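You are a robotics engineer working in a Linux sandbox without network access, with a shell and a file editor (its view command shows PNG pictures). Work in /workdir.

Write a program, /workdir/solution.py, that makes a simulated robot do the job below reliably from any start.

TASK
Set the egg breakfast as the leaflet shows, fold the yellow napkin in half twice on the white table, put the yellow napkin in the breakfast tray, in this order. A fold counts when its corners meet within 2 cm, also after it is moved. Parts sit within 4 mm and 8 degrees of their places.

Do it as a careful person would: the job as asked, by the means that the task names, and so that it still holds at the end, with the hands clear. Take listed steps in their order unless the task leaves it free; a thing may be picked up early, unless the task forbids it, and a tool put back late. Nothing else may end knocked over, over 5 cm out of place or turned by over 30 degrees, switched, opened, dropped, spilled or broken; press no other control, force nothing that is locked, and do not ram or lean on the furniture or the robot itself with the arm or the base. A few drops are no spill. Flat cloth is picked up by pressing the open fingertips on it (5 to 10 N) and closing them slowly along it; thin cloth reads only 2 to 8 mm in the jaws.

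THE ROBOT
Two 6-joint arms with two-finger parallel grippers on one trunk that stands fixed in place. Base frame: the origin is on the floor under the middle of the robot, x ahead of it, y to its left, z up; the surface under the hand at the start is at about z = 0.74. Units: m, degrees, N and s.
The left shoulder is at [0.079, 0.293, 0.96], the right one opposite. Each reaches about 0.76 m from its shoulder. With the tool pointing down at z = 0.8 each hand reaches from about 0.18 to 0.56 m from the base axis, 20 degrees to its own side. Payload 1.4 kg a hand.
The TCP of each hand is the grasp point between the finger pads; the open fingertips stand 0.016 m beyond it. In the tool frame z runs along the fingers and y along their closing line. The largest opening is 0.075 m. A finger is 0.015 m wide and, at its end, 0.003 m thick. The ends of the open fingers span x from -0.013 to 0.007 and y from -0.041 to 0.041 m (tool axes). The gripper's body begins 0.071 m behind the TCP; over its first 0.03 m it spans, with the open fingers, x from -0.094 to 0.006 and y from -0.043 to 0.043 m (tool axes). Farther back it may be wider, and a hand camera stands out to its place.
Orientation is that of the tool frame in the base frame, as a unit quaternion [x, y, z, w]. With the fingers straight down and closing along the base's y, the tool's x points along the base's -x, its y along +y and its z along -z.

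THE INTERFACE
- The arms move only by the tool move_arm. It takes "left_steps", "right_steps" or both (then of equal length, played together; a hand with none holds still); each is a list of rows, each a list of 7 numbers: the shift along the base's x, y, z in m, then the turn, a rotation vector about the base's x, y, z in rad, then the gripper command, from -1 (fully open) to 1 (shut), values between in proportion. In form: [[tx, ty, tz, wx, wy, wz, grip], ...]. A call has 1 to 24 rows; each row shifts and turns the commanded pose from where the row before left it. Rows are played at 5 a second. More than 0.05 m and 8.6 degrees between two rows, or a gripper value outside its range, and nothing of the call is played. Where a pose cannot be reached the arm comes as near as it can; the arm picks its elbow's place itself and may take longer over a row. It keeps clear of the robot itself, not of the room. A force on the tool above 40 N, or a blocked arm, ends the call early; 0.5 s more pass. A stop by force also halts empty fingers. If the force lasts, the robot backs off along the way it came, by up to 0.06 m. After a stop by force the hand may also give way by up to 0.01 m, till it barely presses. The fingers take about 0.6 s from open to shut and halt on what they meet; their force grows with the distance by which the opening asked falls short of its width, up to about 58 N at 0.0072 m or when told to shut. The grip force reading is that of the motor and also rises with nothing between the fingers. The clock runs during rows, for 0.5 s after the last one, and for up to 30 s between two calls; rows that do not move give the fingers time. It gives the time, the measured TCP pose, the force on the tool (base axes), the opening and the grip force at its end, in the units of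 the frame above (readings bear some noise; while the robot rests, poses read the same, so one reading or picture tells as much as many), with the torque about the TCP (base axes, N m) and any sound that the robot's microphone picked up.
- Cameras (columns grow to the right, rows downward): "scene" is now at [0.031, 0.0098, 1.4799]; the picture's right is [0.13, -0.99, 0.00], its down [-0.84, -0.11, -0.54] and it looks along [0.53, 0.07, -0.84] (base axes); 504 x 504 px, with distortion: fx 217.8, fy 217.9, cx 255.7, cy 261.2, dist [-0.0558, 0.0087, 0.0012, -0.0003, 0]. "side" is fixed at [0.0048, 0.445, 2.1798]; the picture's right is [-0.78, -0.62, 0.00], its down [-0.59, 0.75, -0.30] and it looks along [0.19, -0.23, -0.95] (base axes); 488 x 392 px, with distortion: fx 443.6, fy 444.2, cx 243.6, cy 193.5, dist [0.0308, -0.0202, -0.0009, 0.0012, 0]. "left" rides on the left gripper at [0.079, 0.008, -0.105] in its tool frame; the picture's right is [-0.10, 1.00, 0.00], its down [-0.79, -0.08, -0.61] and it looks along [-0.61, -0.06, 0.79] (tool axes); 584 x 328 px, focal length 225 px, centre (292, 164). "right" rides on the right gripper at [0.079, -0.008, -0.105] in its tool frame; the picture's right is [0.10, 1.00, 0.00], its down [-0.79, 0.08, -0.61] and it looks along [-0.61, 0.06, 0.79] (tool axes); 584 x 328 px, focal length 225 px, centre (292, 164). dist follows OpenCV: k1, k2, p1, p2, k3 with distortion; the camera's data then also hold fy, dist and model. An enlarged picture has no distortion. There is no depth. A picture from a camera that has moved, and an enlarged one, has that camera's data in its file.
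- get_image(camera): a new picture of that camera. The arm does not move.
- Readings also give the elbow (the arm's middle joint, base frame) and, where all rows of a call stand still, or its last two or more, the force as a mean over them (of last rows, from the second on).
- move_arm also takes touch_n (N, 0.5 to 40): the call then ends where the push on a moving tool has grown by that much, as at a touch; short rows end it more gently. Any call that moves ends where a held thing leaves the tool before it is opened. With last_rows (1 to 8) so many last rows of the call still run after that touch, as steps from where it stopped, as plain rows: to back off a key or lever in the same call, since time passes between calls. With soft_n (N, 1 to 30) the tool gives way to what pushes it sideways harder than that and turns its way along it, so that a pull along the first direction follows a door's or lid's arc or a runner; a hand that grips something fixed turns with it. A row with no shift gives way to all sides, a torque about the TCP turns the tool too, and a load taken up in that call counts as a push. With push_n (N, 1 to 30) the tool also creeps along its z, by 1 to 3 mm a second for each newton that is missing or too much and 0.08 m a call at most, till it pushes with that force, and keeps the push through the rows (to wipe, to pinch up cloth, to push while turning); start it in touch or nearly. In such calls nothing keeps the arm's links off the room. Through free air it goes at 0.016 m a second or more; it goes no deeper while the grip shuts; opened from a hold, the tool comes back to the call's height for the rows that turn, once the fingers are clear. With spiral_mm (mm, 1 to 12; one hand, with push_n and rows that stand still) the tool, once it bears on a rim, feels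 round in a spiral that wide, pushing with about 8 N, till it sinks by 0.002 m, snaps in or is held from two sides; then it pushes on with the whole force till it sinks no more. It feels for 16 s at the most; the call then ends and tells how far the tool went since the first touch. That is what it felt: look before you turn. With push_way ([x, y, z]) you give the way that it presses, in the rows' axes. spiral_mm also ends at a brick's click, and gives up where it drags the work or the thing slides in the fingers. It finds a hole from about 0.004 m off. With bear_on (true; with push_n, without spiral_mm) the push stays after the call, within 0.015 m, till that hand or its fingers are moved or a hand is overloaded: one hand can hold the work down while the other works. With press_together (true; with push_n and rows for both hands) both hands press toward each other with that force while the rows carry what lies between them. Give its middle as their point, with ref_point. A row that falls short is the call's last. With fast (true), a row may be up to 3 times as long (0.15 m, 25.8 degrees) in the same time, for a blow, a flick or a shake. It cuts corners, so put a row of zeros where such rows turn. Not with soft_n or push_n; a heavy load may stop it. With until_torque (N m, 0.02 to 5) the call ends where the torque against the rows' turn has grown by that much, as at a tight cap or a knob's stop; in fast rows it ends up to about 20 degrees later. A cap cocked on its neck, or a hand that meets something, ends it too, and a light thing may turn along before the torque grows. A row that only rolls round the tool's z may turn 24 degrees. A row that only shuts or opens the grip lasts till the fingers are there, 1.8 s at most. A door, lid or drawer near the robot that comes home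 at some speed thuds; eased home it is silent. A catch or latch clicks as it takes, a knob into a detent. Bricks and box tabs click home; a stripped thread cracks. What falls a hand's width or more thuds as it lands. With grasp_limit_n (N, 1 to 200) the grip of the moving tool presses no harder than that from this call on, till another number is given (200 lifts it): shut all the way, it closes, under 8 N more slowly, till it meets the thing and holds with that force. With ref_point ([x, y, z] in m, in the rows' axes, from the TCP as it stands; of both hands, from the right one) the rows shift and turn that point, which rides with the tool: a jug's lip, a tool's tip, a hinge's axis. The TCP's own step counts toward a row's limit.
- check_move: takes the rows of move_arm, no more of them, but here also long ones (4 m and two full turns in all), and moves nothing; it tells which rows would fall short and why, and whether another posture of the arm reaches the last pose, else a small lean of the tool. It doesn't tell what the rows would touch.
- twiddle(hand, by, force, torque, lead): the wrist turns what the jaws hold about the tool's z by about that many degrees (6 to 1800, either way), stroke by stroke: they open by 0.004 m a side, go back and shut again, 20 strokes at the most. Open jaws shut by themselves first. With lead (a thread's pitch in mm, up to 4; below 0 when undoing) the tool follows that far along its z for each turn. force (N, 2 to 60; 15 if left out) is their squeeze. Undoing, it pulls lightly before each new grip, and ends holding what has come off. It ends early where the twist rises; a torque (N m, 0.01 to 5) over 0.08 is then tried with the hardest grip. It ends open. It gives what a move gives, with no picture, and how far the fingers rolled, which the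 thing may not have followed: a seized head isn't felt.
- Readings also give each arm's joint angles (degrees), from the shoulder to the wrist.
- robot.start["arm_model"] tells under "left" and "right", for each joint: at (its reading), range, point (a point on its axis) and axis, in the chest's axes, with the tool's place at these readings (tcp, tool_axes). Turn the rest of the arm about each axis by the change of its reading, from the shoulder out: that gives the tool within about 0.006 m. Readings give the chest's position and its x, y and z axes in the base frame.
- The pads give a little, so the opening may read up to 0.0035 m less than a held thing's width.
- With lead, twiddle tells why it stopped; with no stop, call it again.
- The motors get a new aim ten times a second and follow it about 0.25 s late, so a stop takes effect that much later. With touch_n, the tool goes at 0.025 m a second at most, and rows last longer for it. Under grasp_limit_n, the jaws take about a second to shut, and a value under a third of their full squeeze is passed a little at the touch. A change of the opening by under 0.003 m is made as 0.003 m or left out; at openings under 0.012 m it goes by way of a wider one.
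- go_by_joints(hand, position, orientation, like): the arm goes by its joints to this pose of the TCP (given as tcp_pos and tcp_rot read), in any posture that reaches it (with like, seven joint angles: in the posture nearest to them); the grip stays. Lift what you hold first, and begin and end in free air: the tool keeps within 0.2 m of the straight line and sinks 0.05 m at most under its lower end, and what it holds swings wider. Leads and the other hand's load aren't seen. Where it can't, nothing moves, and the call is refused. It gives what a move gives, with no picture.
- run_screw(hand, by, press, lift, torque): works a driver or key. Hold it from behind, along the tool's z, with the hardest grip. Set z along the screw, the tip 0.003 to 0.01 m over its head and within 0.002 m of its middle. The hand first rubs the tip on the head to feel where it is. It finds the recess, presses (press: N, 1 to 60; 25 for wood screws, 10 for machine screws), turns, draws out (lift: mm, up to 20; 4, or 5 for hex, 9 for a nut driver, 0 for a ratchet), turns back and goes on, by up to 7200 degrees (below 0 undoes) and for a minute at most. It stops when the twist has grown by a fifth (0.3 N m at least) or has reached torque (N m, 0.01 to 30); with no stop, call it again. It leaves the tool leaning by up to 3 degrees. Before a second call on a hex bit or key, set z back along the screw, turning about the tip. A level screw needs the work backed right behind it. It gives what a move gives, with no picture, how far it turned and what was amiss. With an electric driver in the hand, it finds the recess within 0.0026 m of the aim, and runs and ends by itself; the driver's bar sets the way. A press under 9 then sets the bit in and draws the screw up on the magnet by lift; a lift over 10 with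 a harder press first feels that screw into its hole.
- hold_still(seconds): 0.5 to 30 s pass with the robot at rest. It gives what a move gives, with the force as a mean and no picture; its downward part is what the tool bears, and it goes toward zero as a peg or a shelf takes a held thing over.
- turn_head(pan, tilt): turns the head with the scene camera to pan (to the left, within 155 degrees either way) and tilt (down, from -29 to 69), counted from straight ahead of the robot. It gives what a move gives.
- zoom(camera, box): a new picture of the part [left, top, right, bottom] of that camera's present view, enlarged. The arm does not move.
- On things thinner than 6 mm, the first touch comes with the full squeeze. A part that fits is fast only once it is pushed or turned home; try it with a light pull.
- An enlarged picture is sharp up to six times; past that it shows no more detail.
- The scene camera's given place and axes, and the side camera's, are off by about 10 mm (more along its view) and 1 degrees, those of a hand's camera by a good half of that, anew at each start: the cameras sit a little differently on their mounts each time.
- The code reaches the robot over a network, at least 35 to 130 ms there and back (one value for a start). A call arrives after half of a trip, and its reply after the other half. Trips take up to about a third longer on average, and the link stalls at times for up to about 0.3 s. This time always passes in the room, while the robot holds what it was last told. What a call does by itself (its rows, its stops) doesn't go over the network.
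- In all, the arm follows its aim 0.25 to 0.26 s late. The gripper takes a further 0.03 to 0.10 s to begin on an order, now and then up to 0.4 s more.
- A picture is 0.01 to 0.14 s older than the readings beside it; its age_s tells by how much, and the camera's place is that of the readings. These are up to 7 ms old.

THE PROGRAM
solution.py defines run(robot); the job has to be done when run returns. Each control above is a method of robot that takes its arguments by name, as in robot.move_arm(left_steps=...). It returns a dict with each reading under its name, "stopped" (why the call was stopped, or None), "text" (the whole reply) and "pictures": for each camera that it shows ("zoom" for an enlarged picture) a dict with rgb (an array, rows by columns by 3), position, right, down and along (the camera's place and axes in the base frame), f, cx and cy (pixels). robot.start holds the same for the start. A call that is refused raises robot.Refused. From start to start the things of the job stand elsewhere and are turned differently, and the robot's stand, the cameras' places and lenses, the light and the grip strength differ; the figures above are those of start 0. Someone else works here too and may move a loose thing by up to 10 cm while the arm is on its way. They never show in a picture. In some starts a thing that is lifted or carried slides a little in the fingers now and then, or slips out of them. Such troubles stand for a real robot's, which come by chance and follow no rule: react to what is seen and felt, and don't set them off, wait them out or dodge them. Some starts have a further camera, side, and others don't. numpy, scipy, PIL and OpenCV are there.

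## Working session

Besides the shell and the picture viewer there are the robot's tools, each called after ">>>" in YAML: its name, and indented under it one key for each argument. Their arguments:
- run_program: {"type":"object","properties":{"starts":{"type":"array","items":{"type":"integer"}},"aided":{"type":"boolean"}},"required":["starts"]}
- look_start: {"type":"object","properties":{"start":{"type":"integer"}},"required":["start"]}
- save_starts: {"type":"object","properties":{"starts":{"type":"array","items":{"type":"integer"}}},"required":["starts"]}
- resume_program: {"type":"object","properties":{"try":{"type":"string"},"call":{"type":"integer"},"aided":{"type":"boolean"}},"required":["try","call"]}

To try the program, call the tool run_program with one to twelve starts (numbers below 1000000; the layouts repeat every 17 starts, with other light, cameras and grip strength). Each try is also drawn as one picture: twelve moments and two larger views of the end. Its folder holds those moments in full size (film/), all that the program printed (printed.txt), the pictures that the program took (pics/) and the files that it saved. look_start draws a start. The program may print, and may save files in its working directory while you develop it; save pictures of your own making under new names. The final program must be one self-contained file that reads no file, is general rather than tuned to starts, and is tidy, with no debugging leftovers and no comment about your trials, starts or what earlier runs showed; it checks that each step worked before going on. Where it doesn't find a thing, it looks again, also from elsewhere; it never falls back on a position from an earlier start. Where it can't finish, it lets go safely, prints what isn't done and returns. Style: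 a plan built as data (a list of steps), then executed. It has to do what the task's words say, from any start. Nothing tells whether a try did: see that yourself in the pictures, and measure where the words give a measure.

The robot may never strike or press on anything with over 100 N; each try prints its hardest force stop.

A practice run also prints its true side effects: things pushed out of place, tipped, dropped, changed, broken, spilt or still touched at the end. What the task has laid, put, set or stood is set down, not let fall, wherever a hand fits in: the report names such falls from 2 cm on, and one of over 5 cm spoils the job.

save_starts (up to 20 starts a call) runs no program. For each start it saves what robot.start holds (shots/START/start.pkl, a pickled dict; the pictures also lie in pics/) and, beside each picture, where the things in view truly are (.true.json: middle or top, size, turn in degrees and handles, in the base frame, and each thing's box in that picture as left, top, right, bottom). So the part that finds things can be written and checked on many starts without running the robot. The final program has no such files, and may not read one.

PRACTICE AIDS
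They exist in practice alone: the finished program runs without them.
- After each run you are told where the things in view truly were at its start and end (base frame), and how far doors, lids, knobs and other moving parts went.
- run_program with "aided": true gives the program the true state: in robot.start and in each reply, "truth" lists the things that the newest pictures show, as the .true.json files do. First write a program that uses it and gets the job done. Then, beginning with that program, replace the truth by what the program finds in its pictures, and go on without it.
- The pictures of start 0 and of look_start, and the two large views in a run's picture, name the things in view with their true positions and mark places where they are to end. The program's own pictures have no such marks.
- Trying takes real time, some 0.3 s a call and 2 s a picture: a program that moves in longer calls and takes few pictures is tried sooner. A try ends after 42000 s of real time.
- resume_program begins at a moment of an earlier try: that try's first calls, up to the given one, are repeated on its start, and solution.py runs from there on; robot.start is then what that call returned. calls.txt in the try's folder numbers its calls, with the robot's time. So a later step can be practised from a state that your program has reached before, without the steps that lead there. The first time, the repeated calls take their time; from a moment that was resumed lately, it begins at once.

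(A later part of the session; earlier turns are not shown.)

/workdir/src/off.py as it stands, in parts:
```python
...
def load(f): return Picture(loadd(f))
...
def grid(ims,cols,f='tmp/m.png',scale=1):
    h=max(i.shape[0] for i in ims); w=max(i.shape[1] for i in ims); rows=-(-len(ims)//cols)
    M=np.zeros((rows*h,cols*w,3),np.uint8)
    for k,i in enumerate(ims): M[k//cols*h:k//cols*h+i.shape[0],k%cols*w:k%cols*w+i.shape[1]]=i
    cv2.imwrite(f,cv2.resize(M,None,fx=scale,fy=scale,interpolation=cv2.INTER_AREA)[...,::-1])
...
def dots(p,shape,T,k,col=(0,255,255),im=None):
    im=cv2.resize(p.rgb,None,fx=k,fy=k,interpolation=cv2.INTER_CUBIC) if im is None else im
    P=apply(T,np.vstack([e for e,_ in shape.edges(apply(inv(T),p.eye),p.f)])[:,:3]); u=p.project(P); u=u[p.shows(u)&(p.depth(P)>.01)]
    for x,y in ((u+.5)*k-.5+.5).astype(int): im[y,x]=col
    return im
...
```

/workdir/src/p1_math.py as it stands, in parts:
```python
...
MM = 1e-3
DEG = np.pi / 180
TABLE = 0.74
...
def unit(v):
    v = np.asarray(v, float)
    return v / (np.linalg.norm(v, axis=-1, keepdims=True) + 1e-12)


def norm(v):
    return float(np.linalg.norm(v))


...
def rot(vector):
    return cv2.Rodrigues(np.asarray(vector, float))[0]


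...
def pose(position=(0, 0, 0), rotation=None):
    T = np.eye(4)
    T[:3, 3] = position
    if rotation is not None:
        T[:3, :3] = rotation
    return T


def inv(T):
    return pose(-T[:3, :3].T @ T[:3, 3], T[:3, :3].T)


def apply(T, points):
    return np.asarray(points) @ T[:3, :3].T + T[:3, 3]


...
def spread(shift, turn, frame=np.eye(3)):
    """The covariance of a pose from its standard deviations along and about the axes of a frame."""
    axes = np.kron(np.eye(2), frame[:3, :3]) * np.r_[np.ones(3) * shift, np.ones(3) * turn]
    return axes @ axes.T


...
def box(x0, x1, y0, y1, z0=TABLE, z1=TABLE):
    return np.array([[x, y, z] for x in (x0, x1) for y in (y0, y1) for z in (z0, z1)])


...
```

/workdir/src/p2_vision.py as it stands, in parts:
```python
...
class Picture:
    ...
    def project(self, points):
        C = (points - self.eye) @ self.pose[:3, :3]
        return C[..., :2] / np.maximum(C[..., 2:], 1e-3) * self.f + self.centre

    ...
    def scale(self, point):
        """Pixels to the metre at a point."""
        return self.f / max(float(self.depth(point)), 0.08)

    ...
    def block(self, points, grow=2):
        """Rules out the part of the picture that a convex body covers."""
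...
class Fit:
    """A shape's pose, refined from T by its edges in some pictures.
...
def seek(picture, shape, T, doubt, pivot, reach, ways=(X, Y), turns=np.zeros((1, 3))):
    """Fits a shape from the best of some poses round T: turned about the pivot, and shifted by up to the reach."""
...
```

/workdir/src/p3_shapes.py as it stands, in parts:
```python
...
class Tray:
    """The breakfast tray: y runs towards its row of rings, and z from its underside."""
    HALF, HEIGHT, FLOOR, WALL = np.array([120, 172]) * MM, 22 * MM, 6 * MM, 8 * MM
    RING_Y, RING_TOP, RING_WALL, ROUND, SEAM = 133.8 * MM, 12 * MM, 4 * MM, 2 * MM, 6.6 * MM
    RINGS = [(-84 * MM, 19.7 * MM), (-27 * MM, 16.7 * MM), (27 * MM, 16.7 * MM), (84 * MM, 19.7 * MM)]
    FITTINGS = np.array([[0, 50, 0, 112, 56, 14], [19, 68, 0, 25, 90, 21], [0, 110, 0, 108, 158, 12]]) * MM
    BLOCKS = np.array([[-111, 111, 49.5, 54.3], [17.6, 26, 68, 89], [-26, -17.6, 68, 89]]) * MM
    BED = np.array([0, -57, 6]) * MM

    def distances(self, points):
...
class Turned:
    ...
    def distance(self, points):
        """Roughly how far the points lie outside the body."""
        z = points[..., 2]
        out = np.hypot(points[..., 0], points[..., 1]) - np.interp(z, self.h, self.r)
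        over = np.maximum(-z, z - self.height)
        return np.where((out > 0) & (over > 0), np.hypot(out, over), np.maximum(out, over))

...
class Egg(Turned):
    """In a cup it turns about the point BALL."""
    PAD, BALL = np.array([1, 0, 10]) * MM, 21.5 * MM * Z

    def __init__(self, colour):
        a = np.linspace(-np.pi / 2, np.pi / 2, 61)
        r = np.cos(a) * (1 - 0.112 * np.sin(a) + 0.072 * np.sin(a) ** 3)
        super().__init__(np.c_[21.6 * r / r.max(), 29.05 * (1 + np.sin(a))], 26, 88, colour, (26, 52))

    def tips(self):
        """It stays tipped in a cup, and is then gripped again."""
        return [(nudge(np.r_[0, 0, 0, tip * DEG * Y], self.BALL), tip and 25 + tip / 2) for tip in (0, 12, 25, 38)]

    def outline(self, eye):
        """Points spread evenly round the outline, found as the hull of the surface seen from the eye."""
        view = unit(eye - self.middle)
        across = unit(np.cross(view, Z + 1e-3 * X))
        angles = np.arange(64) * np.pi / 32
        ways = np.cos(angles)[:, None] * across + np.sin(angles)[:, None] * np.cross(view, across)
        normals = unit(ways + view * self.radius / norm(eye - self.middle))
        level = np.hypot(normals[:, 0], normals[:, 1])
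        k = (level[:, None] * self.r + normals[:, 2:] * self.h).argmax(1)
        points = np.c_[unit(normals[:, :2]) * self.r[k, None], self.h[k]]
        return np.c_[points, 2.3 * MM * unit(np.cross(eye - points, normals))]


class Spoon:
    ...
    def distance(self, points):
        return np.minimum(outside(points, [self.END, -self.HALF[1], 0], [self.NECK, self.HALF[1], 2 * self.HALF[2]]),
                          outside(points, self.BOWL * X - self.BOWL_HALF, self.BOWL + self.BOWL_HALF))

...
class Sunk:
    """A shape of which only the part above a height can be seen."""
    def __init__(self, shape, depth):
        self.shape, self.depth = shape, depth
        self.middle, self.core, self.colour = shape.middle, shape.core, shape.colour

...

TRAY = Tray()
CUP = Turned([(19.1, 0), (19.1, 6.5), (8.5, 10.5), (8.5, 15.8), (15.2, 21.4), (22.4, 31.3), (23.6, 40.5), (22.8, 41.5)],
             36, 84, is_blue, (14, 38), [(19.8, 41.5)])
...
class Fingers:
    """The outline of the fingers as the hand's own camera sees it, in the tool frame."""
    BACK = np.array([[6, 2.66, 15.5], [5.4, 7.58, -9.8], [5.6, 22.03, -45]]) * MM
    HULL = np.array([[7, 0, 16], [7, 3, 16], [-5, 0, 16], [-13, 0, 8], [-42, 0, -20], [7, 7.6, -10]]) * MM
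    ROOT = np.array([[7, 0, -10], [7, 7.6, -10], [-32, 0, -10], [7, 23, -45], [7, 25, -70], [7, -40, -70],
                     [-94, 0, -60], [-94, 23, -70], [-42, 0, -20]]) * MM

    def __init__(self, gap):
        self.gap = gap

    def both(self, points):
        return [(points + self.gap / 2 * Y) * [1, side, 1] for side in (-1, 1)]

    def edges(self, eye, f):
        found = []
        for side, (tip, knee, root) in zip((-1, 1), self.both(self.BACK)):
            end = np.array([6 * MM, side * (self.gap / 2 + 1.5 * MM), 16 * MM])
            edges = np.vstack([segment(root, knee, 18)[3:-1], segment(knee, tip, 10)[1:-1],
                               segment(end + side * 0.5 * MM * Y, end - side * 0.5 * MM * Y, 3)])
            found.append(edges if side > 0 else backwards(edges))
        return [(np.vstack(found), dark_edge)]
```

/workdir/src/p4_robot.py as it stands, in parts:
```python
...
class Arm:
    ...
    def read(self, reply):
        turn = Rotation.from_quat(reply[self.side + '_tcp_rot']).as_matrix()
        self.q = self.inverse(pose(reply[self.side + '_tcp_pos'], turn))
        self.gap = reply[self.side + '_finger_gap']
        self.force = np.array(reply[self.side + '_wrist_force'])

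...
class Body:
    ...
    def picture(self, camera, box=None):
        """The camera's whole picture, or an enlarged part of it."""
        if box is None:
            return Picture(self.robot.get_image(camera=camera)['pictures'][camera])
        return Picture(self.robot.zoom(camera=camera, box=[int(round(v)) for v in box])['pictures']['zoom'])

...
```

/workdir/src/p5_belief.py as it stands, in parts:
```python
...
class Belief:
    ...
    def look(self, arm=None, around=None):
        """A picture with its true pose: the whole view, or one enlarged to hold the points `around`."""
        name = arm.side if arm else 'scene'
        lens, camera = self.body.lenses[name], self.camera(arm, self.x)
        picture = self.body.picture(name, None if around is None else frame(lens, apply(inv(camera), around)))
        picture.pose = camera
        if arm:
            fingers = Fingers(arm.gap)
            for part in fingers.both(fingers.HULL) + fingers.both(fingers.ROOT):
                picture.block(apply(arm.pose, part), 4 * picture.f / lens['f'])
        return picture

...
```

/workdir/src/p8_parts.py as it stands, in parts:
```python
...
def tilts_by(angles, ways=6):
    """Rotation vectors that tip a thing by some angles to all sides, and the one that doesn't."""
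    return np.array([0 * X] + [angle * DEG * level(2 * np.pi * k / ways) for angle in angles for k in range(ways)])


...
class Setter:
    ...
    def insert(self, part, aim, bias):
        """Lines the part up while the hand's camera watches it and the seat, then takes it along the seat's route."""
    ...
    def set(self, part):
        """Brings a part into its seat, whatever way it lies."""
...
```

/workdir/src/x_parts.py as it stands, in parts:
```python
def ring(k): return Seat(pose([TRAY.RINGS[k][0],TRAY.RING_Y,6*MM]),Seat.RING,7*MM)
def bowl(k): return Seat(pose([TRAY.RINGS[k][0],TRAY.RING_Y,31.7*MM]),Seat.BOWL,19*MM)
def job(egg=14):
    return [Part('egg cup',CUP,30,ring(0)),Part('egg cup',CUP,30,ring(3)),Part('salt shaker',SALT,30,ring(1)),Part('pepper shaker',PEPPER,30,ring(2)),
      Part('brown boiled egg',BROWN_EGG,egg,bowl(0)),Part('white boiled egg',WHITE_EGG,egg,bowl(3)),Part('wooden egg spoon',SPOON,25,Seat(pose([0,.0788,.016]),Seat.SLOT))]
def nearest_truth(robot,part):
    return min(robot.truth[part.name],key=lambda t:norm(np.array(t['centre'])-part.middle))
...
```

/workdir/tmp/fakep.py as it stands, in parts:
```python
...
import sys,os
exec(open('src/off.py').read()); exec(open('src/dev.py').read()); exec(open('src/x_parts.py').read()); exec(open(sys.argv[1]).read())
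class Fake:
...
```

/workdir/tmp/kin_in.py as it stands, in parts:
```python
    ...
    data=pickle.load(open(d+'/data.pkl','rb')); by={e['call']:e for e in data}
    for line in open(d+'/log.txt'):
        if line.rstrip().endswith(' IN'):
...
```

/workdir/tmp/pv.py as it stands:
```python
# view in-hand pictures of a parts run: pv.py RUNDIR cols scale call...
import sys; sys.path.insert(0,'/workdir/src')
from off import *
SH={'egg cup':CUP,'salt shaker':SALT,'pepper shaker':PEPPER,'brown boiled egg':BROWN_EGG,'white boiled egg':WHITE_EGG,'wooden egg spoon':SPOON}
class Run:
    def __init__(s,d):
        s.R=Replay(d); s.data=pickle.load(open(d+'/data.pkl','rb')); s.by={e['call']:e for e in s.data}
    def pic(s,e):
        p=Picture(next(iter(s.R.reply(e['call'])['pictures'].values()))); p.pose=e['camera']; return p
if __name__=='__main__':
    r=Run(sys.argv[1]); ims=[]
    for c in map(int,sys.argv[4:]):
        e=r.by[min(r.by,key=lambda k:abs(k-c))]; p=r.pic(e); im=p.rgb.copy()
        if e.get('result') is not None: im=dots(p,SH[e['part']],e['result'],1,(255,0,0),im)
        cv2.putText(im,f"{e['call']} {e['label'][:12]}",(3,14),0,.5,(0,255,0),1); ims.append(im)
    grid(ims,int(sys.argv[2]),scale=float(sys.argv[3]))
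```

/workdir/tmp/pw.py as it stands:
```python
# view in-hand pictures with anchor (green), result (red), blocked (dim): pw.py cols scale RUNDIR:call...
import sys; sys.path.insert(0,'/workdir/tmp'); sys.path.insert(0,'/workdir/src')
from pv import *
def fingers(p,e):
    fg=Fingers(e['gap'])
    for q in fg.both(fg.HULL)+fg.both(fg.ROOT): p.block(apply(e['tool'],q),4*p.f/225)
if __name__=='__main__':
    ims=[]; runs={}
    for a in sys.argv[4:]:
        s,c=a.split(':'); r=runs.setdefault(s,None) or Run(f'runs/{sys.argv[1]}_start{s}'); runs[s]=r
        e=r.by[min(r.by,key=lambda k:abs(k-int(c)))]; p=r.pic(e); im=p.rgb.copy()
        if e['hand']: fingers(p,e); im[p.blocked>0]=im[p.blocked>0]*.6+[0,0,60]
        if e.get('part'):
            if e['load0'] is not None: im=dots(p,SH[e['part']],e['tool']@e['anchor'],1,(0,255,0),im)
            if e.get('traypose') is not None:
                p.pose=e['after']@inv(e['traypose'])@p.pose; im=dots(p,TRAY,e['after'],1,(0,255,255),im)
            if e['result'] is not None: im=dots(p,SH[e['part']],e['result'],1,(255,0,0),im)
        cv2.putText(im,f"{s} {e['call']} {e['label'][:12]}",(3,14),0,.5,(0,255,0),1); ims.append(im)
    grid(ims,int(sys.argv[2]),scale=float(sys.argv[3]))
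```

```bash
cd /workdir && python3 - <<'E'
import re
p='src/p3_shapes.py'; s=open(p).read()
s=s.replace('''TRAY = Tray()
''','''class Laden:
    """The tray together with the shapes that sit in it, each given with its pose there."""

    def __init__(self, load):
        self.load = load

    def edges(self, eye, f):
        sets = []
        for shape, T in [(TRAY, pose())] + self.load:
            for edges, detector in shape.edges(apply(inv(T), eye), f):
                edges = np.c_[apply(T, edges[:, :3]), edges[:, 3:] @ T[:3, :3].T]
                for other, U in self.load:
                    if other is not shape:
                        rays = unit(eye - edges[:, :3])
                        nearest = ((apply(U, other.middle) - edges[:, :3]) * rays).sum(1)
                        steps = np.maximum(nearest[:, None] + np.arange(-32, 33, 4) * MM, 3 * MM)
                        edges = edges[other.distance(apply(inv(U), edges[:, None, :3] + steps[..., None] * rays[:, None])).min(1) > MM]
                sets.append((edges, detector))
        return sets


TRAY = Tray()
''')
s=s.replace("self.middle, self.core, self.colour = shape.middle, shape.core, shape.colour","self.middle, self.distance = shape.middle, shape.distance")
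open(p,'w').write(s)
E
cat > tmp/tl.py <<'E'
# tray fit with / without landmarks at hover sights
import sys,re; sys.path.insert(0,'/workdir/tmp'); sys.path.insert(0,'/workdir/src')
from pw import *
exec(open('src/x_parts.py').read().split('def nearest_truth')[0])
def true_pose(t): return pose([t['centre'][0],t['centre'][1],TABLE],rot(t['yaw']*DEG*Z))
J=job(); res={}
for s in sys.argv[2:]:
    d=f'runs/{sys.argv[1]}_start{s}'; r=Run(d); cnt={}
    for line in open(d+'/log.txt'):
        if ' sight ' not in line or line.rstrip().endswith(' IN'): continue
        c=int(line[1:].split()[0]); e=r.by.get(c)
        if not e or e.get('traypose') is None or e['result'] is None: continue
        name=e['part']; cnt[name]=cnt.get(name,0)+1
        if cnt[name]>2 or name=='egg cup': continue
        w=r.by[c-1]; Tt=true_pose(e['truth']['breakfast tray'][0]); sh=SH[name]
        rel=inv(e['after']@inv(e['traypose'])@e['camera'])@e['result']
        tru=apply(inv(Tt),e['truth'][name][0]['centre'])
        seated=[k for k,(n,T,pl) in enumerate(w['parts']) if pl and n!=name]
        out=[]
        for mode in (0,1,2):
            pics=[r.pic(w),r.pic(e)]
            for p in pics:
                fingers(p,e)
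                for k,(n,T,pl) in enumerate(w['parts']):
                    if T is not None and (mode==0 or k not in seated or (mode==2 and 'boiled' in n)):
                        if n==name: T=w['tool']@w['load0']
                        S=apply(T,SH[n].surface); p.block(S,1.5*MM*p.scale(S.mean(0)))
            shape=TRAY if mode==0 else Laden([(Sunk(J[k].shape,J[k].seat.hidden),J[k].seat.pose) for k in seated if mode==1 or 'boiled' not in J[k].name])
            t0=time.time(); f=Fit(shape,pics,w['tray'],spread(3*MM,.6*DEG),10*MM)
            err=(apply(inv(f.pose)@e['camera']@rel,sh.middle)-tru)*1e3
            out.append(f'{f.support:.2f} {err.round(1).tolist()}'); res.setdefault((name[:5],mode),[]).append(err)
        print(s,c,name[:6],' | '.join(out).replace(', ',','),f'{time.time()-t0:.1f}s',flush=True)
for k,v in res.items(): v=np.array(v); print(k,len(v),np.median(np.abs(v),0),np.percentile(np.abs(v),85,axis=0))
E
python3 tmp/tl.py 026 85 87 89 91 93 94 95 98 100 101 > tmp/tl.out; grep -v "salt\|pepper" tmp/tl.out | head -40; tail -15 tmp/tl.out
```

```text
85 124 brown  0.61 [-4.6,2.6,-2.5] | 0.56 [-4.5,2.1,-2.0] | 0.56 [-4.5,2.1,-2.0] 0.3s
85 127 brown  0.62 [-4.4,2.5,-1.9] | 0.56 [-3.9,1.9,-1.1] | 0.56 [-3.9,1.9,-1.1] 0.4s
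85 236 white  0.70 [0.1,0.7,-0.4] | 0.62 [-0.2,0.1,0.0] | 0.63 [-0.1,-0.1,-0.0] 0.3s
85 239 white  0.68 [-0.5,0.6,-0.8] | 0.60 [-0.8,0.3,-0.7] | 0.62 [-0.7,0.1,-0.7] 0.4s
85 412 wooden 0.52 [0.8,-3.4,2.5] | 0.55 [-0.5,0.2,0.9] | 0.57 [-0.5,0.2,0.9] 0.6s
85 415 wooden 0.79 [-0.9,-3.5,-0.3] | 0.56 [-0.1,0.2,-0.5] | 0.57 [-0.1,0.3,-0.5] 0.4s
87 242 brown  0.68 [-0.4,2.0,-1.1] | 0.62 [-0.7,1.2,-0.7] | 0.62 [-0.7,1.2,-0.7] 0.6s
87 245 brown  0.69 [-1.0,2.0,-1.4] | 0.62 [-1.1,0.9,-0.8] | 0.62 [-1.1,0.9,-0.8] 0.3s
87 280 white  0.71 [1.4,-0.4,0.5] | 0.64 [1.9,-0.4,0.1] | 0.64 [2.0,-0.3,0.1] 0.9s
87 283 white  0.68 [0.8,-1.3,1.2] | 0.64 [1.4,-1.0,0.7] | 0.65 [1.4,-0.9,0.6] 0.4s
89 117 brown  0.63 [-2.1,1.2,-2.0] | 0.61 [-2.7,1.3,-1.9] | 0.61 [-2.7,1.3,-1.9] 0.4s
89 120 brown  0.65 [-1.7,0.4,-2.1] | 0.60 [-2.3,0.5,-2.1] | 0.60 [-2.3,0.5,-2.1] 0.4s
91 185 brown  0.73 [-1.9,1.7,-1.4] | 0.64 [-1.6,1.5,-1.0] | 0.64 [-1.6,1.5,-1.0] 0.6s
91 188 brown  0.73 [-2.3,2.1,-2.3] | 0.61 [-1.9,1.7,-1.8] | 0.61 [-1.9,1.7,-1.8] 0.5s
91 283 white  0.62 [-1.8,2.9,-0.4] | 0.53 [-1.3,4.1,-1.0] | 0.53 [-1.5,4.1,-1.0] 0.6s
91 286 white  0.73 [-1.6,2.7,-0.7] | 0.61 [-1.2,3.4,-1.2] | 0.63 [-1.2,3.4,-1.2] 0.5s
93 341 brown  0.62 [-5.3,3.8,-1.1] | 0.59 [-4.2,2.5,-0.5] | 0.59 [-4.2,2.5,-0.5] 0.4s
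93 344 brown  0.74 [-3.9,2.3,-1.4] | 0.58 [-3.9,1.5,-1.3] | 0.58 [-3.9,1.5,-1.3] 0.3s
94 176 brown  0.64 [-1.9,3.2,-1.7] | 0.59 [-1.8,3.0,-1.5] | 0.59 [-1.8,3.0,-1.5] 0.4s
94 179 brown  0.66 [-1.8,3.4,-1.7] | 0.59 [-1.8,3.2,-1.6] | 0.59 [-1.8,3.2,-1.6] 0.3s
95 305 brown  0.66 [-2.2,2.1,-1.4] | 0.60 [-2.5,2.5,-1.5] | 0.60 [-2.5,2.5,-1.5] 0.4s
95 308 brown  0.65 [-2.1,1.8,-1.5] | 0.60 [-2.4,2.4,-1.9] | 0.60 [-2.4,2.4,-1.9] 0.4s
95 344 white  0.71 [-1.0,3.7,-3.0] | 0.57 [-1.2,4.0,-2.7] | 0.58 [-1.2,4.0,-2.6] 0.4s
95 347 white  0.71 [-1.7,3.2,-2.4] | 0.59 [-1.6,3.1,-2.0] | 0.60 [-1.7,3.1,-2.0] 0.4s
98 133 brown  0.86 [-0.5,0.4,-0.2] | 0.78 [-0.4,0.3,-0.7] | 0.78 [-0.4,0.3,-0.7] 0.4s
98 136 brown  0.86 [-0.3,0.5,-0.8] | 0.79 [-0.2,0.4,-1.1] | 0.79 [-0.2,0.4,-1.1] 0.2s
98 211 white  0.68 [1.3,-1.0,0.5] | 0.63 [3.3,-2.2,-1.4] | 0.63 [3.3,-2.2,-1.4] 0.3s
98 214 white  0.67 [0.9,-0.2,0.8] | 0.62 [2.6,-1.4,-1.0] | 0.62 [2.6,-1.4,-1.0] 0.3s
98 415 wooden 0.59 [0.8,-0.9,2.2] | 0.60 [1.9,-1.2,1.6] | 0.61 [2.0,-1.1,1.5] 0.4s
98 418 wooden 0.62 [0.2,-0.8,2.1] | 0.59 [1.2,-0.8,0.8] | 0.61 [1.3,-0.8,0.7] 0.4s
100 172 brown  0.75 [-1.7,2.3,-2.6] | 0.62 [-1.9,2.6,-2.6] | 0.62 [-1.9,2.6,-2.6] 0.7s
100 175 brown  0.73 [-1.0,2.4,-2.6] | 0.61 [-1.3,2.6,-2.6] | 0.61 [-1.3,2.6,-2.6] 0.7s
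100 273 white  0.78 [-0.4,0.9,-0.9] | 0.65 [-0.2,0.5,-0.3] | 0.65 [-0.3,0.5,-0.2] 0.4s
100 276 white  0.75 [0.2,1.6,0.0] | 0.62 [0.5,1.1,0.0] | 0.62 [0.5,0.9,0.1] 0.3s
101 164 brown  0.73 [1.0,2.6,-1.5] | 0.60 [1.1,2.8,-1.5] | 0.60 [1.1,2.8,-1.5] 0.4s
101 167 brown  0.72 [1.4,2.0,-1.5] | 0.59 [1.3,2.1,-1.5] | 0.59 [1.3,2.1,-1.5] 0.5s
101 185 white  0.62 [2.1,1.3,-1.9] | 0.60 [2.0,1.1,-1.4] | 0.60 [2.0,1.1,-1.4] 0.4s
101 188 white  0.61 [2.1,0.9,-1.7] | 0.61 [1.8,0.5,-1.2] | 0.61 [1.8,0.5,-1.1] 0.5s
101 209 wooden 0.75 [4.2,-0.3,-6.2] | 0.63 [4.9,0.3,-6.6] | 0.62 [4.7,0.2,-6.4] 0.4s
101 212 wooden 0.73 [6.1,-0.3,-9.1] | 0.63 [6.6,0.1,-9.2] | 0.62 [6.4,-0.0,-9.0] 0.3s
('salt ', 0) 20 [0.8  1.3  0.78] [2.11 1.69 1.54]
('salt ', 1) 20 [0.93 1.36 0.9 ] [2.16 1.72 1.7 ]
('salt ', 2) 20 [0.93 1.36 0.9 ] [2.16 1.72 1.7 ]
('peppe', 0) 20 [1.11 0.95 0.87] [2.01 1.56 1.24]
('peppe', 1) 20 [0.94 0.89 1.06] [1.93 1.41 1.45]
('peppe', 2) 20 [0.94 0.89 1.06] [1.93 1.41 1.45]
('brown', 0) 20 [1.87 2.07 1.53] [3.97 2.71 2.37]
('brown', 1) 20 [1.87 1.97 1.48] [3.86 2.66 2.04]
('brown', 2) 20 [1.87 1.97 1.48] [3.86 2.66 2.04]
('white', 0) 14 [1.16 1.13 0.79] [1.77 2.93 1.88]
('white', 1) 14 [1.35 1.09 1.01] [2.   3.41 1.43]
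('white', 2) 14 [1.45 1.01 0.97] [2.01 3.43 1.43]
('woode', 0) 6 [0.88 0.84 2.36] [4.64 3.4  6.92]
('woode', 1) 6 [1.57 0.25 1.22] [5.29 0.9  7.24]
('woode', 2) 6 [1.62 0.24 1.18] [5.1  0.86 7.06]
```

```bash
cd /workdir && cat > tmp/eo.py <<'E'
import sys; sys.path.insert(0,'/workdir/tmp'); sys.path.insert(0,'/workdir/src')
from pw import *
def true_pose(t): return pose([t['centre'][0],t['centre'][1],TABLE],rot(t['yaw']*DEG*Z))
ims=[]
for a in sys.argv[2:]:
    s,c=a.split(':'); r=Run(f'runs/{sys.argv[1]}_start{s}'); e=r.by[int(c)]; p=r.pic(e); name=e['part']; sh=SH[name]
    p.pose=e['after']@inv(e['traypose'])@p.pose; M=e['after']@inv(true_pose(e['truth']['breakfast tray'][0]))
    t=e['truth'][name][0]; T=M@pose(np.array(t['centre'])-sh.middle); print(t,e['gap'])
    im=dots(p,sh,T,2,(0,255,0)); im=dots(p,sh,e['result'],2,(255,0,0),im); im=dots(p,TRAY,e['after'],2,(0,255,255),im)
    for k in (0,3): im=dots(p,CUP,e['after']@pose([TRAY.RINGS[k][0],TRAY.RING_Y,.006]),2,(255,255,0),im)
    ims.append(im[:,200:-200])
grid(ims,2)
E
python3 tmp/eo.py 026 85:127 94:179 95:347 100:175
```

```text
{'name': 'brown boiled egg', 'centre': [0.593, 0.042, 0.81], 'size': [0.042, 0.042, 0.057], 'yaw': -120.0, 'tilt': 2, 'foot_top_z': [0.781, 0.839]} 0.0416
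{'name': 'brown boiled egg', 'centre': [0.648, -0.05, 0.811], 'size': [0.042, 0.042, 0.057], 'yaw': -11.0, 'tilt': 1, 'foot_top_z': [0.782, 0.839]} 0.041
{'name': 'white boiled egg', 'centre': [0.625, -0.313, 0.811], 'size': [0.042, 0.042, 0.057], 'yaw': 19.0, 'tilt': 2, 'foot_top_z': [0.782, 0.841]} 0.0415
{'name': 'brown boiled egg', 'centre': [0.536, -0.064, 0.812], 'size': [0.042, 0.042, 0.057], 'yaw': -39.0, 'tilt': 2, 'foot_top_z': [0.783, 0.841]} 0.0415
```

View /workdir/tmp/m.png

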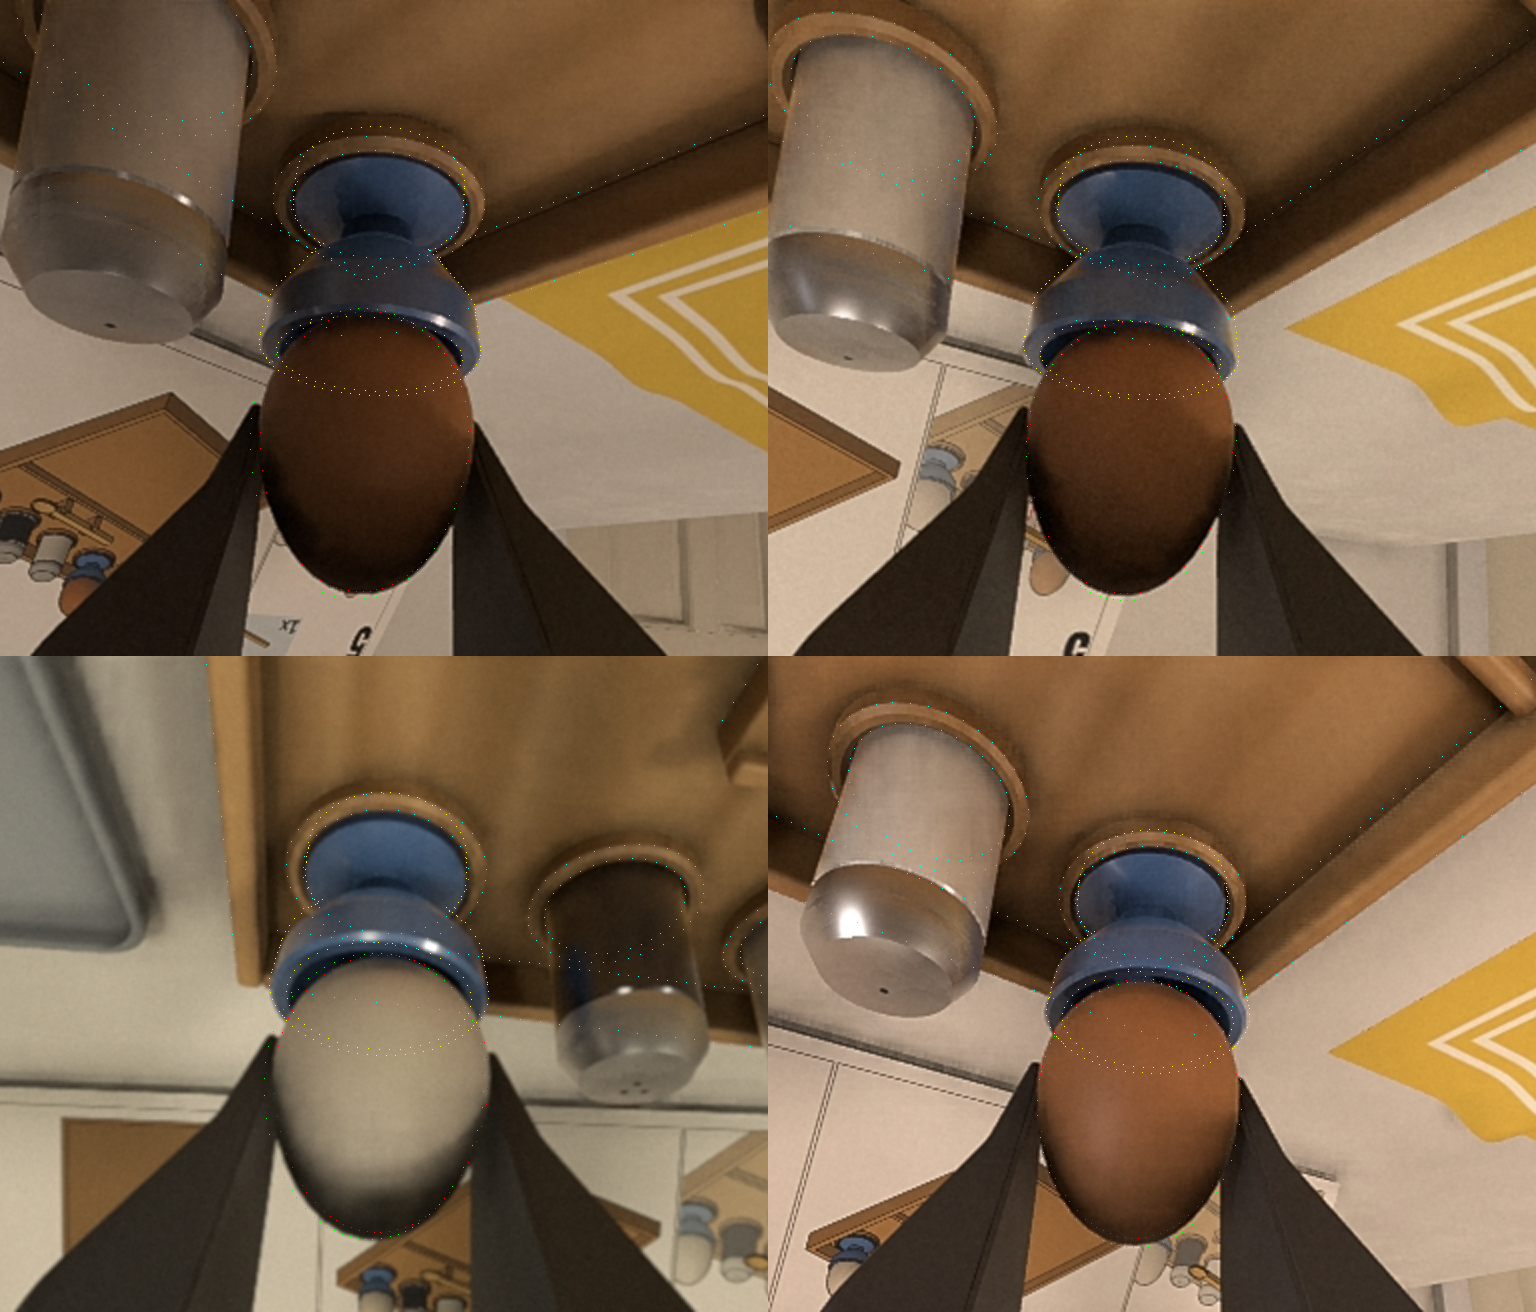

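```bash
cd /workdir && python3 - <<'E'
import pickle
data=pickle.load(open('runs/026_start101/data.pkl','rb'))
for n,v in data[0]['truth'].items(): print(n,v[0]['size'],v[0].get('foot_top_z'),v[0]['centre'])
for n,v in data[-1]['truth'].items(): print(n,v[0].get('foot_top_z'),v[0]['centre'])
p='src/p3_shapes.py'; s=open(p).read()
s=s.replace('''    ROOT = np.array([[7, 0, -10], [7, 7.6, -10], [-32, 0, -10], [7, 23, -45], [7, 25, -70], [7, -40, -70],
                     [-94, 0, -60], [-94, 23, -70], [-42, 0, -20]]) * MM
''','''    ROOT = np.array([[7, 0, -10], [7, 7.6, -10], [-32, 0, -10], [7, 23, -45], [7, 0, -70], [7, 25, -70],
                     [-94, 0, -60], [-94, 23, -70], [-42, 0, -20]]) * MM
    PALM = box(-94, 7, -58, 58, -100, -68) * MM
''')
s=s.replace('''    def edges(self, eye, f):
        found = []
        for side, (tip''','''    def hulls(self):
        return self.both(self.HULL) + self.both(self.ROOT) + [self.PALM]

    def edges(self, eye, f):
        found = []
        for side, (tip''')
s=s.replace("np.c_[21.6 * r / r.max(), 29.05 * (1 + np.sin(a))], 26, 88","np.c_[21.1 * r / r.max(), 28.5 * (1 + np.sin(a))], 26, 88").replace("np.array([1, 0, 10]) * MM, 21.5 * MM * Z","np.array([1, 0, 10]) * MM, 21 * MM * Z")
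open(p,'w').write(s)
p='src/p5_belief.py'; s=open(p).read()
s=s.replace('''            fingers = Fingers(arm.gap)
            for part in fingers.both(fingers.HULL) + fingers.both(fingers.ROOT):
                picture.block(apply(arm.pose, part), 4 * picture.f / lens['f'])''','''            for hull in Fingers(arm.gap).hulls():
                picture.block(apply(arm.pose, hull), 3 * picture.f / lens['f'])''')
open(p,'w').write(s)
p='tmp/pw.py'; s=open(p).read()
s=s.replace("for q in fg.both(fg.HULL)+fg.both(fg.ROOT): p.block(apply(e['tool'],q),4*p.f/225)","for q in fg.hulls(): p.block(apply(e['tool'],q),3*p.f/225)")
open(p,'w').write(s)
E
python3 tmp/pw.py 026 3 0.85 85:126 94:178 95:346 98:420 99:138 100:40 101:200 87:229 88:100
```

```text
brown boiled egg [0.042, 0.042, 0.057] [0.748, 0.804] [0.508, -0.494, 0.776]Traceback (most recent call last):
  File "<stdin>", line 3, in <module>
KeyError: 'size'
```

View /workdir/tmp/m.png

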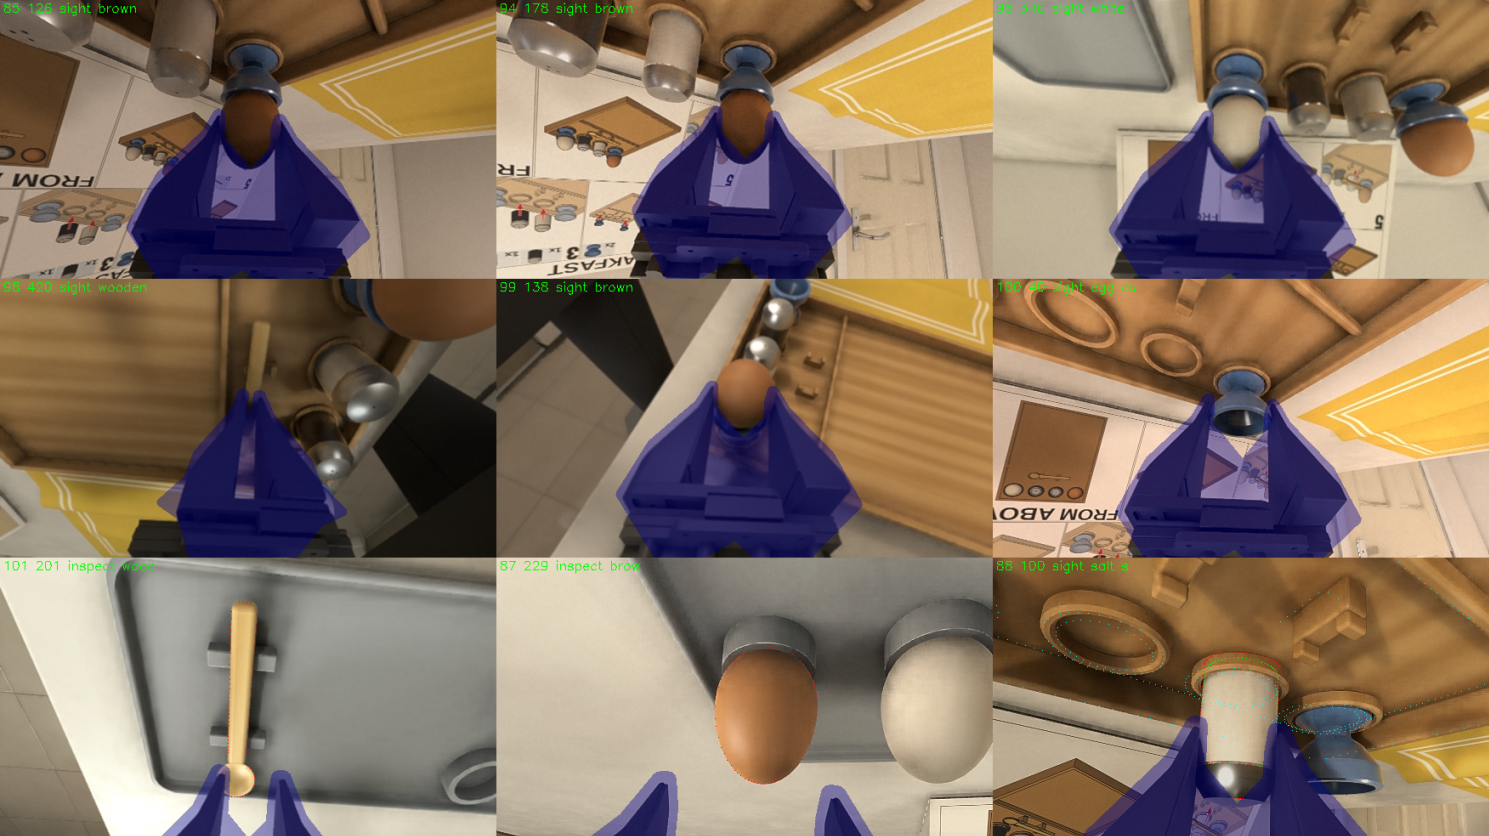

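```bash
cd /workdir && python3 - <<'E'
import pickle
data=pickle.load(open('runs/026_start101/data.pkl','rb'))
for n,v in data[0]['truth'].items():
    if 'size' in v[0]: print(n,v[0]['size'],v[0].get('foot_top_z'),v[0].get('centre'),'end',data[-1]['truth'][n][0].get('foot_top_z'))
p='src/p3_shapes.py'; s=open(p).read()
s=s.replace('''    ROOT = np.array([[7, 0, -10], [7, 7.6, -10], [-32, 0, -10], [7, 23, -45], [7, 25, -70], [7, -40, -70],
                     [-94, 0, -60], [-94, 23, -70], [-42, 0, -20]]) * MM
''','''    ROOT = np.array([[7, 0, -10], [7, 7.6, -10], [-32, 0, -10], [7, 23, -45], [7, 0, -70], [7, 25, -70],
                     [-94, 0, -60], [-94, 23, -70], [-42, 0, -20]]) * MM
    PALM = box(-94, 7, -58, 58, -100, -68) * MM
''')
s=s.replace('''    def edges(self, eye, f):
        found = []
        for side, (tip''','''    def hulls(self):
        return self.both(self.HULL) + self.both(self.ROOT) + [self.PALM]

    def edges(self, eye, f):
        found = []
        for side, (tip''')
s=s.replace("np.c_[21.6 * r / r.max(), 29.05 * (1 + np.sin(a))], 26, 88","np.c_[21.1 * r / r.max(), 28.5 * (1 + np.sin(a))], 26, 88").replace("np.array([1, 0, 10]) * MM, 21.5 * MM * Z","np.array([1, 0, 10]) * MM, 21 * MM * Z")
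open(p,'w').write(s)
p='src/p5_belief.py'; s=open(p).read()
s=s.replace('''            fingers = Fingers(arm.gap)
            for part in fingers.both(fingers.HULL) + fingers.both(fingers.ROOT):
                picture.block(apply(arm.pose, part), 4 * picture.f / lens['f'])''','''            for hull in Fingers(arm.gap).hulls():
                picture.block(apply(arm.pose, hull), 3 * picture.f / lens['f'])''')
open(p,'w').write(s)
p='tmp/pw.py'; s=open(p).read()
s=s.replace("for q in fg.both(fg.HULL)+fg.both(fg.ROOT): p.block(apply(e['tool'],q),4*p.f/225)","for q in fg.hulls(): p.block(apply(e['tool'],q),3*p.f/225)")
open(p,'w').write(s)
E
python3 tmp/pw.py 026 3 0.85 85:126 94:178 95:346 98:420 99:138 100:40
```

```text
brown boiled egg [0.042, 0.042, 0.057] [0.748, 0.804] [0.508, -0.494, 0.776] end [0.772, 0.83]
pepper shaker [0.032, 0.032, 0.056] [0.744, 0.8] [0.583, -0.494, 0.772] end [0.746, 0.802]
wooden egg spoon [0.113, 0.023, 0.007] [0.753, 0.76] [0.353, -0.461, 0.756] end [0.756, 0.763]
egg cup tray [0.138, 0.32, 0.016] [0.74, 0.756] [0.458, -0.46, 0.748] end [0.74, 0.756]
white table [1.4, 0.68] None None end None
breakfast tray [0.24, 0.344, 0.022] [0.74, 0.762] [0.495, -0.242, 0.751] end [0.74, 0.762]
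white boiled egg [0.042, 0.042, 0.057] [0.748, 0.804] [0.508, -0.426, 0.776] end [0.772, 0.83]
salt shaker [0.032, 0.032, 0.056] [0.744, 0.8] [0.583, -0.426, 0.772] end [0.746, 0.802]
egg cup [0.047, 0.047, 0.042] [0.744, 0.786] [0.439, -0.506, 0.765] end [0.746, 0.788]
```

View /workdir/tmp/m.png

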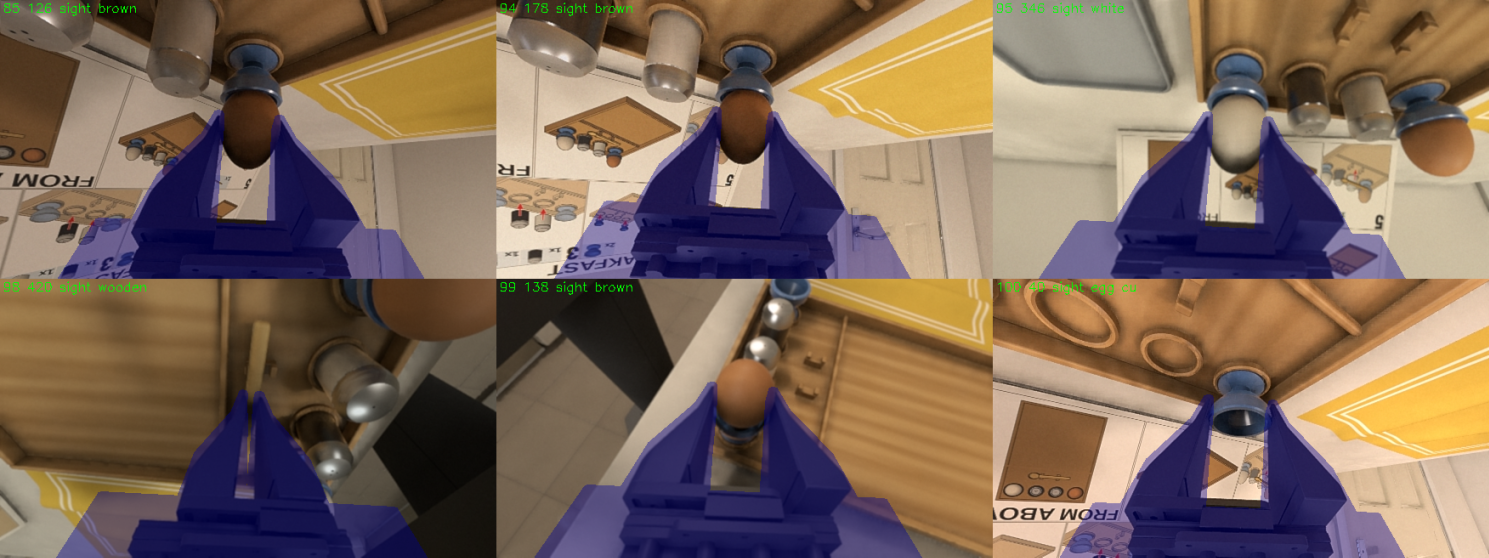

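```bash
cd /workdir && sed -i 's/PALM = box(-94, 7, -58, 58, -100, -68)/PALM = box(-94, 7, -44, 44, -100, -61)/' src/p3_shapes.py && sed -i 's/,31.7\*MM\]),Seat.BOWL/,32.3*MM]),Seat.BOWL/' src/x_parts.py && cat > tmp/te.py <<'E'
# egg tilt from scene pictures
import sys,re; sys.path.insert(0,'/workdir/tmp'); sys.path.insert(0,'/workdir/src')
from pw import *
exec(open('src/x_parts.py').read().split('def nearest_truth')[0])
def true_pose(t): return pose([t['centre'][0],t['centre'][1],TABLE],rot(t['yaw']*DEG*Z))
J=job(); ims=[]
for s in sys.argv[2:]:
    d=f'runs/{sys.argv[1]}_start{s}'; r=Run(d); done=set(); prev=None
    for e in r.data:
        first_=e['label']=='survey' and not e['hand'] and (prev is None or prev['label']!='survey'); prev=e
        if not first_: continue
        Tt=true_pose(e['truth']['breakfast tray'][0]); inn=[]
        for k,q in enumerate(J):
            g=apply(Tt@q.seat.pose,q.shape.middle); t=min(e['truth'][q.name],key=lambda t:norm(np.array(t['centre'])-g))
            if norm(np.array(t['centre'])-g)<0.008: inn.append((k,t))
        for k,t in inn:
            if k not in (4,5,6) or (k,t['tilt']) in done: continue
            done.add((k,t['tilt'])); q=J[k]; p=r.pic(e)
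            S=apply(e['tray']@q.seat.pose,q.shape.surface); p.block(S,3)
            f=Fit(Laden([(Sunk(J[j].shape,J[j].seat.hidden),J[j].seat.pose) for j,_ in inn if j!=k]),[p],e['tray'],spread(3*MM,.3*DEG),12*MM); p.blocked[:]=0
            T=f.pose@q.seat.pose
            for j,_ in inn:
                U=f.pose@J[j].seat.pose
                if norm(apply(U,J[j].shape.middle)-p.eye)<norm(apply(T,q.shape.middle)-p.eye) and norm(U[:2,3]-T[:2,3])>.015: p.block(apply(U,J[j].shape.surface),2)
            g=seek(p,Sunk(q.shape,q.seat.hidden),T,spread(0.6*MM,10*DEG),apply(T,Egg.BALL),1.8*MM,turns=tilts_by([10,22]))
            print(s,e['call'],q.name[:5],f'T{f.support:.2f} sup {g.support:.2f} n{g.count:.0f} est',(g.x[3:]/DEG).round(1).tolist(),f'{np.arccos(g.pose[2,2])/DEG:.1f} true',t['tilt'],(g.x[:3]*1e3).round(1).tolist(),'sd',(np.sqrt(np.diag(g.covariance))[3:5]/DEG).round(1).tolist(),round(p.scale(T[:3,3])))
            u=p.project(apply(T,q.shape.middle)); im=dots(p,Sunk(q.shape,q.seat.hidden),g.pose,2,(255,0,0)); x,y=(u*2).astype(int); im=cv2.copyMakeBorder(im,100,100,100,100,0)[y:y+200,x:x+200].copy(); cv2.putText(im,f"{s} {t['tilt']} {np.arccos(g.pose[2,2])/DEG:.0f}",(3,14),0,.5,(0,255,0),1); ims.append(im)
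grid(ims,7)
E
python3 tmp/te.py 026 85 87 88 89 91 93 94 95 98 99 100
```

```text
85 288 brown T0.76 sup 0.95 n20 est [-5.1, 8.4, 0.0] 9.9 true 10 [0.1, 0.1, 0.1] sd [2.9, 3.2] 1082
87 338 brown T0.66 sup 0.87 n22 est [-2.2, 8.4, 0.1] 8.8 true 7 [0.1, -0.1, 0.1] sd [2.7, 3.1] 1218
91 306 brown T0.68 sup 0.89 n23 est [-3.0, 7.2, -0.0] 7.9 true 9 [0.1, 0.0, 0.1] sd [2.6, 3.0] 1210
95 360 brown T0.68 sup 0.91 n23 est [0.4, 0.1, -0.0] 0.4 true 2 [-0.0, 0.0, -0.0] sd [2.3, 2.7] 1250
98 310 brown T0.65 sup 0.62 n27 est [-11.6, 14.4, -1.3] 18.3 true 24 [0.1, -0.0, 0.1] sd [3.5, 3.3] 1374
98 310 white T0.65 sup 0.49 n28 est [-16.6, 12.3, -0.0] 20.4 true 28 [0.2, 0.3, 0.1] sd [3.5, 3.9] 1398
100 418 brown T0.63 sup 0.85 n24 est [-0.9, 2.6, 0.0] 2.6 true 5 [0.0, -0.1, 0.0] sd [2.4, 2.7] 1285
100 418 white T0.64 sup 0.48 n18 est [-2.9, 18.2, 0.1] 18.3 true 18 [0.2, -0.2, 0.3] sd [4.2, 4.2] 1287
```

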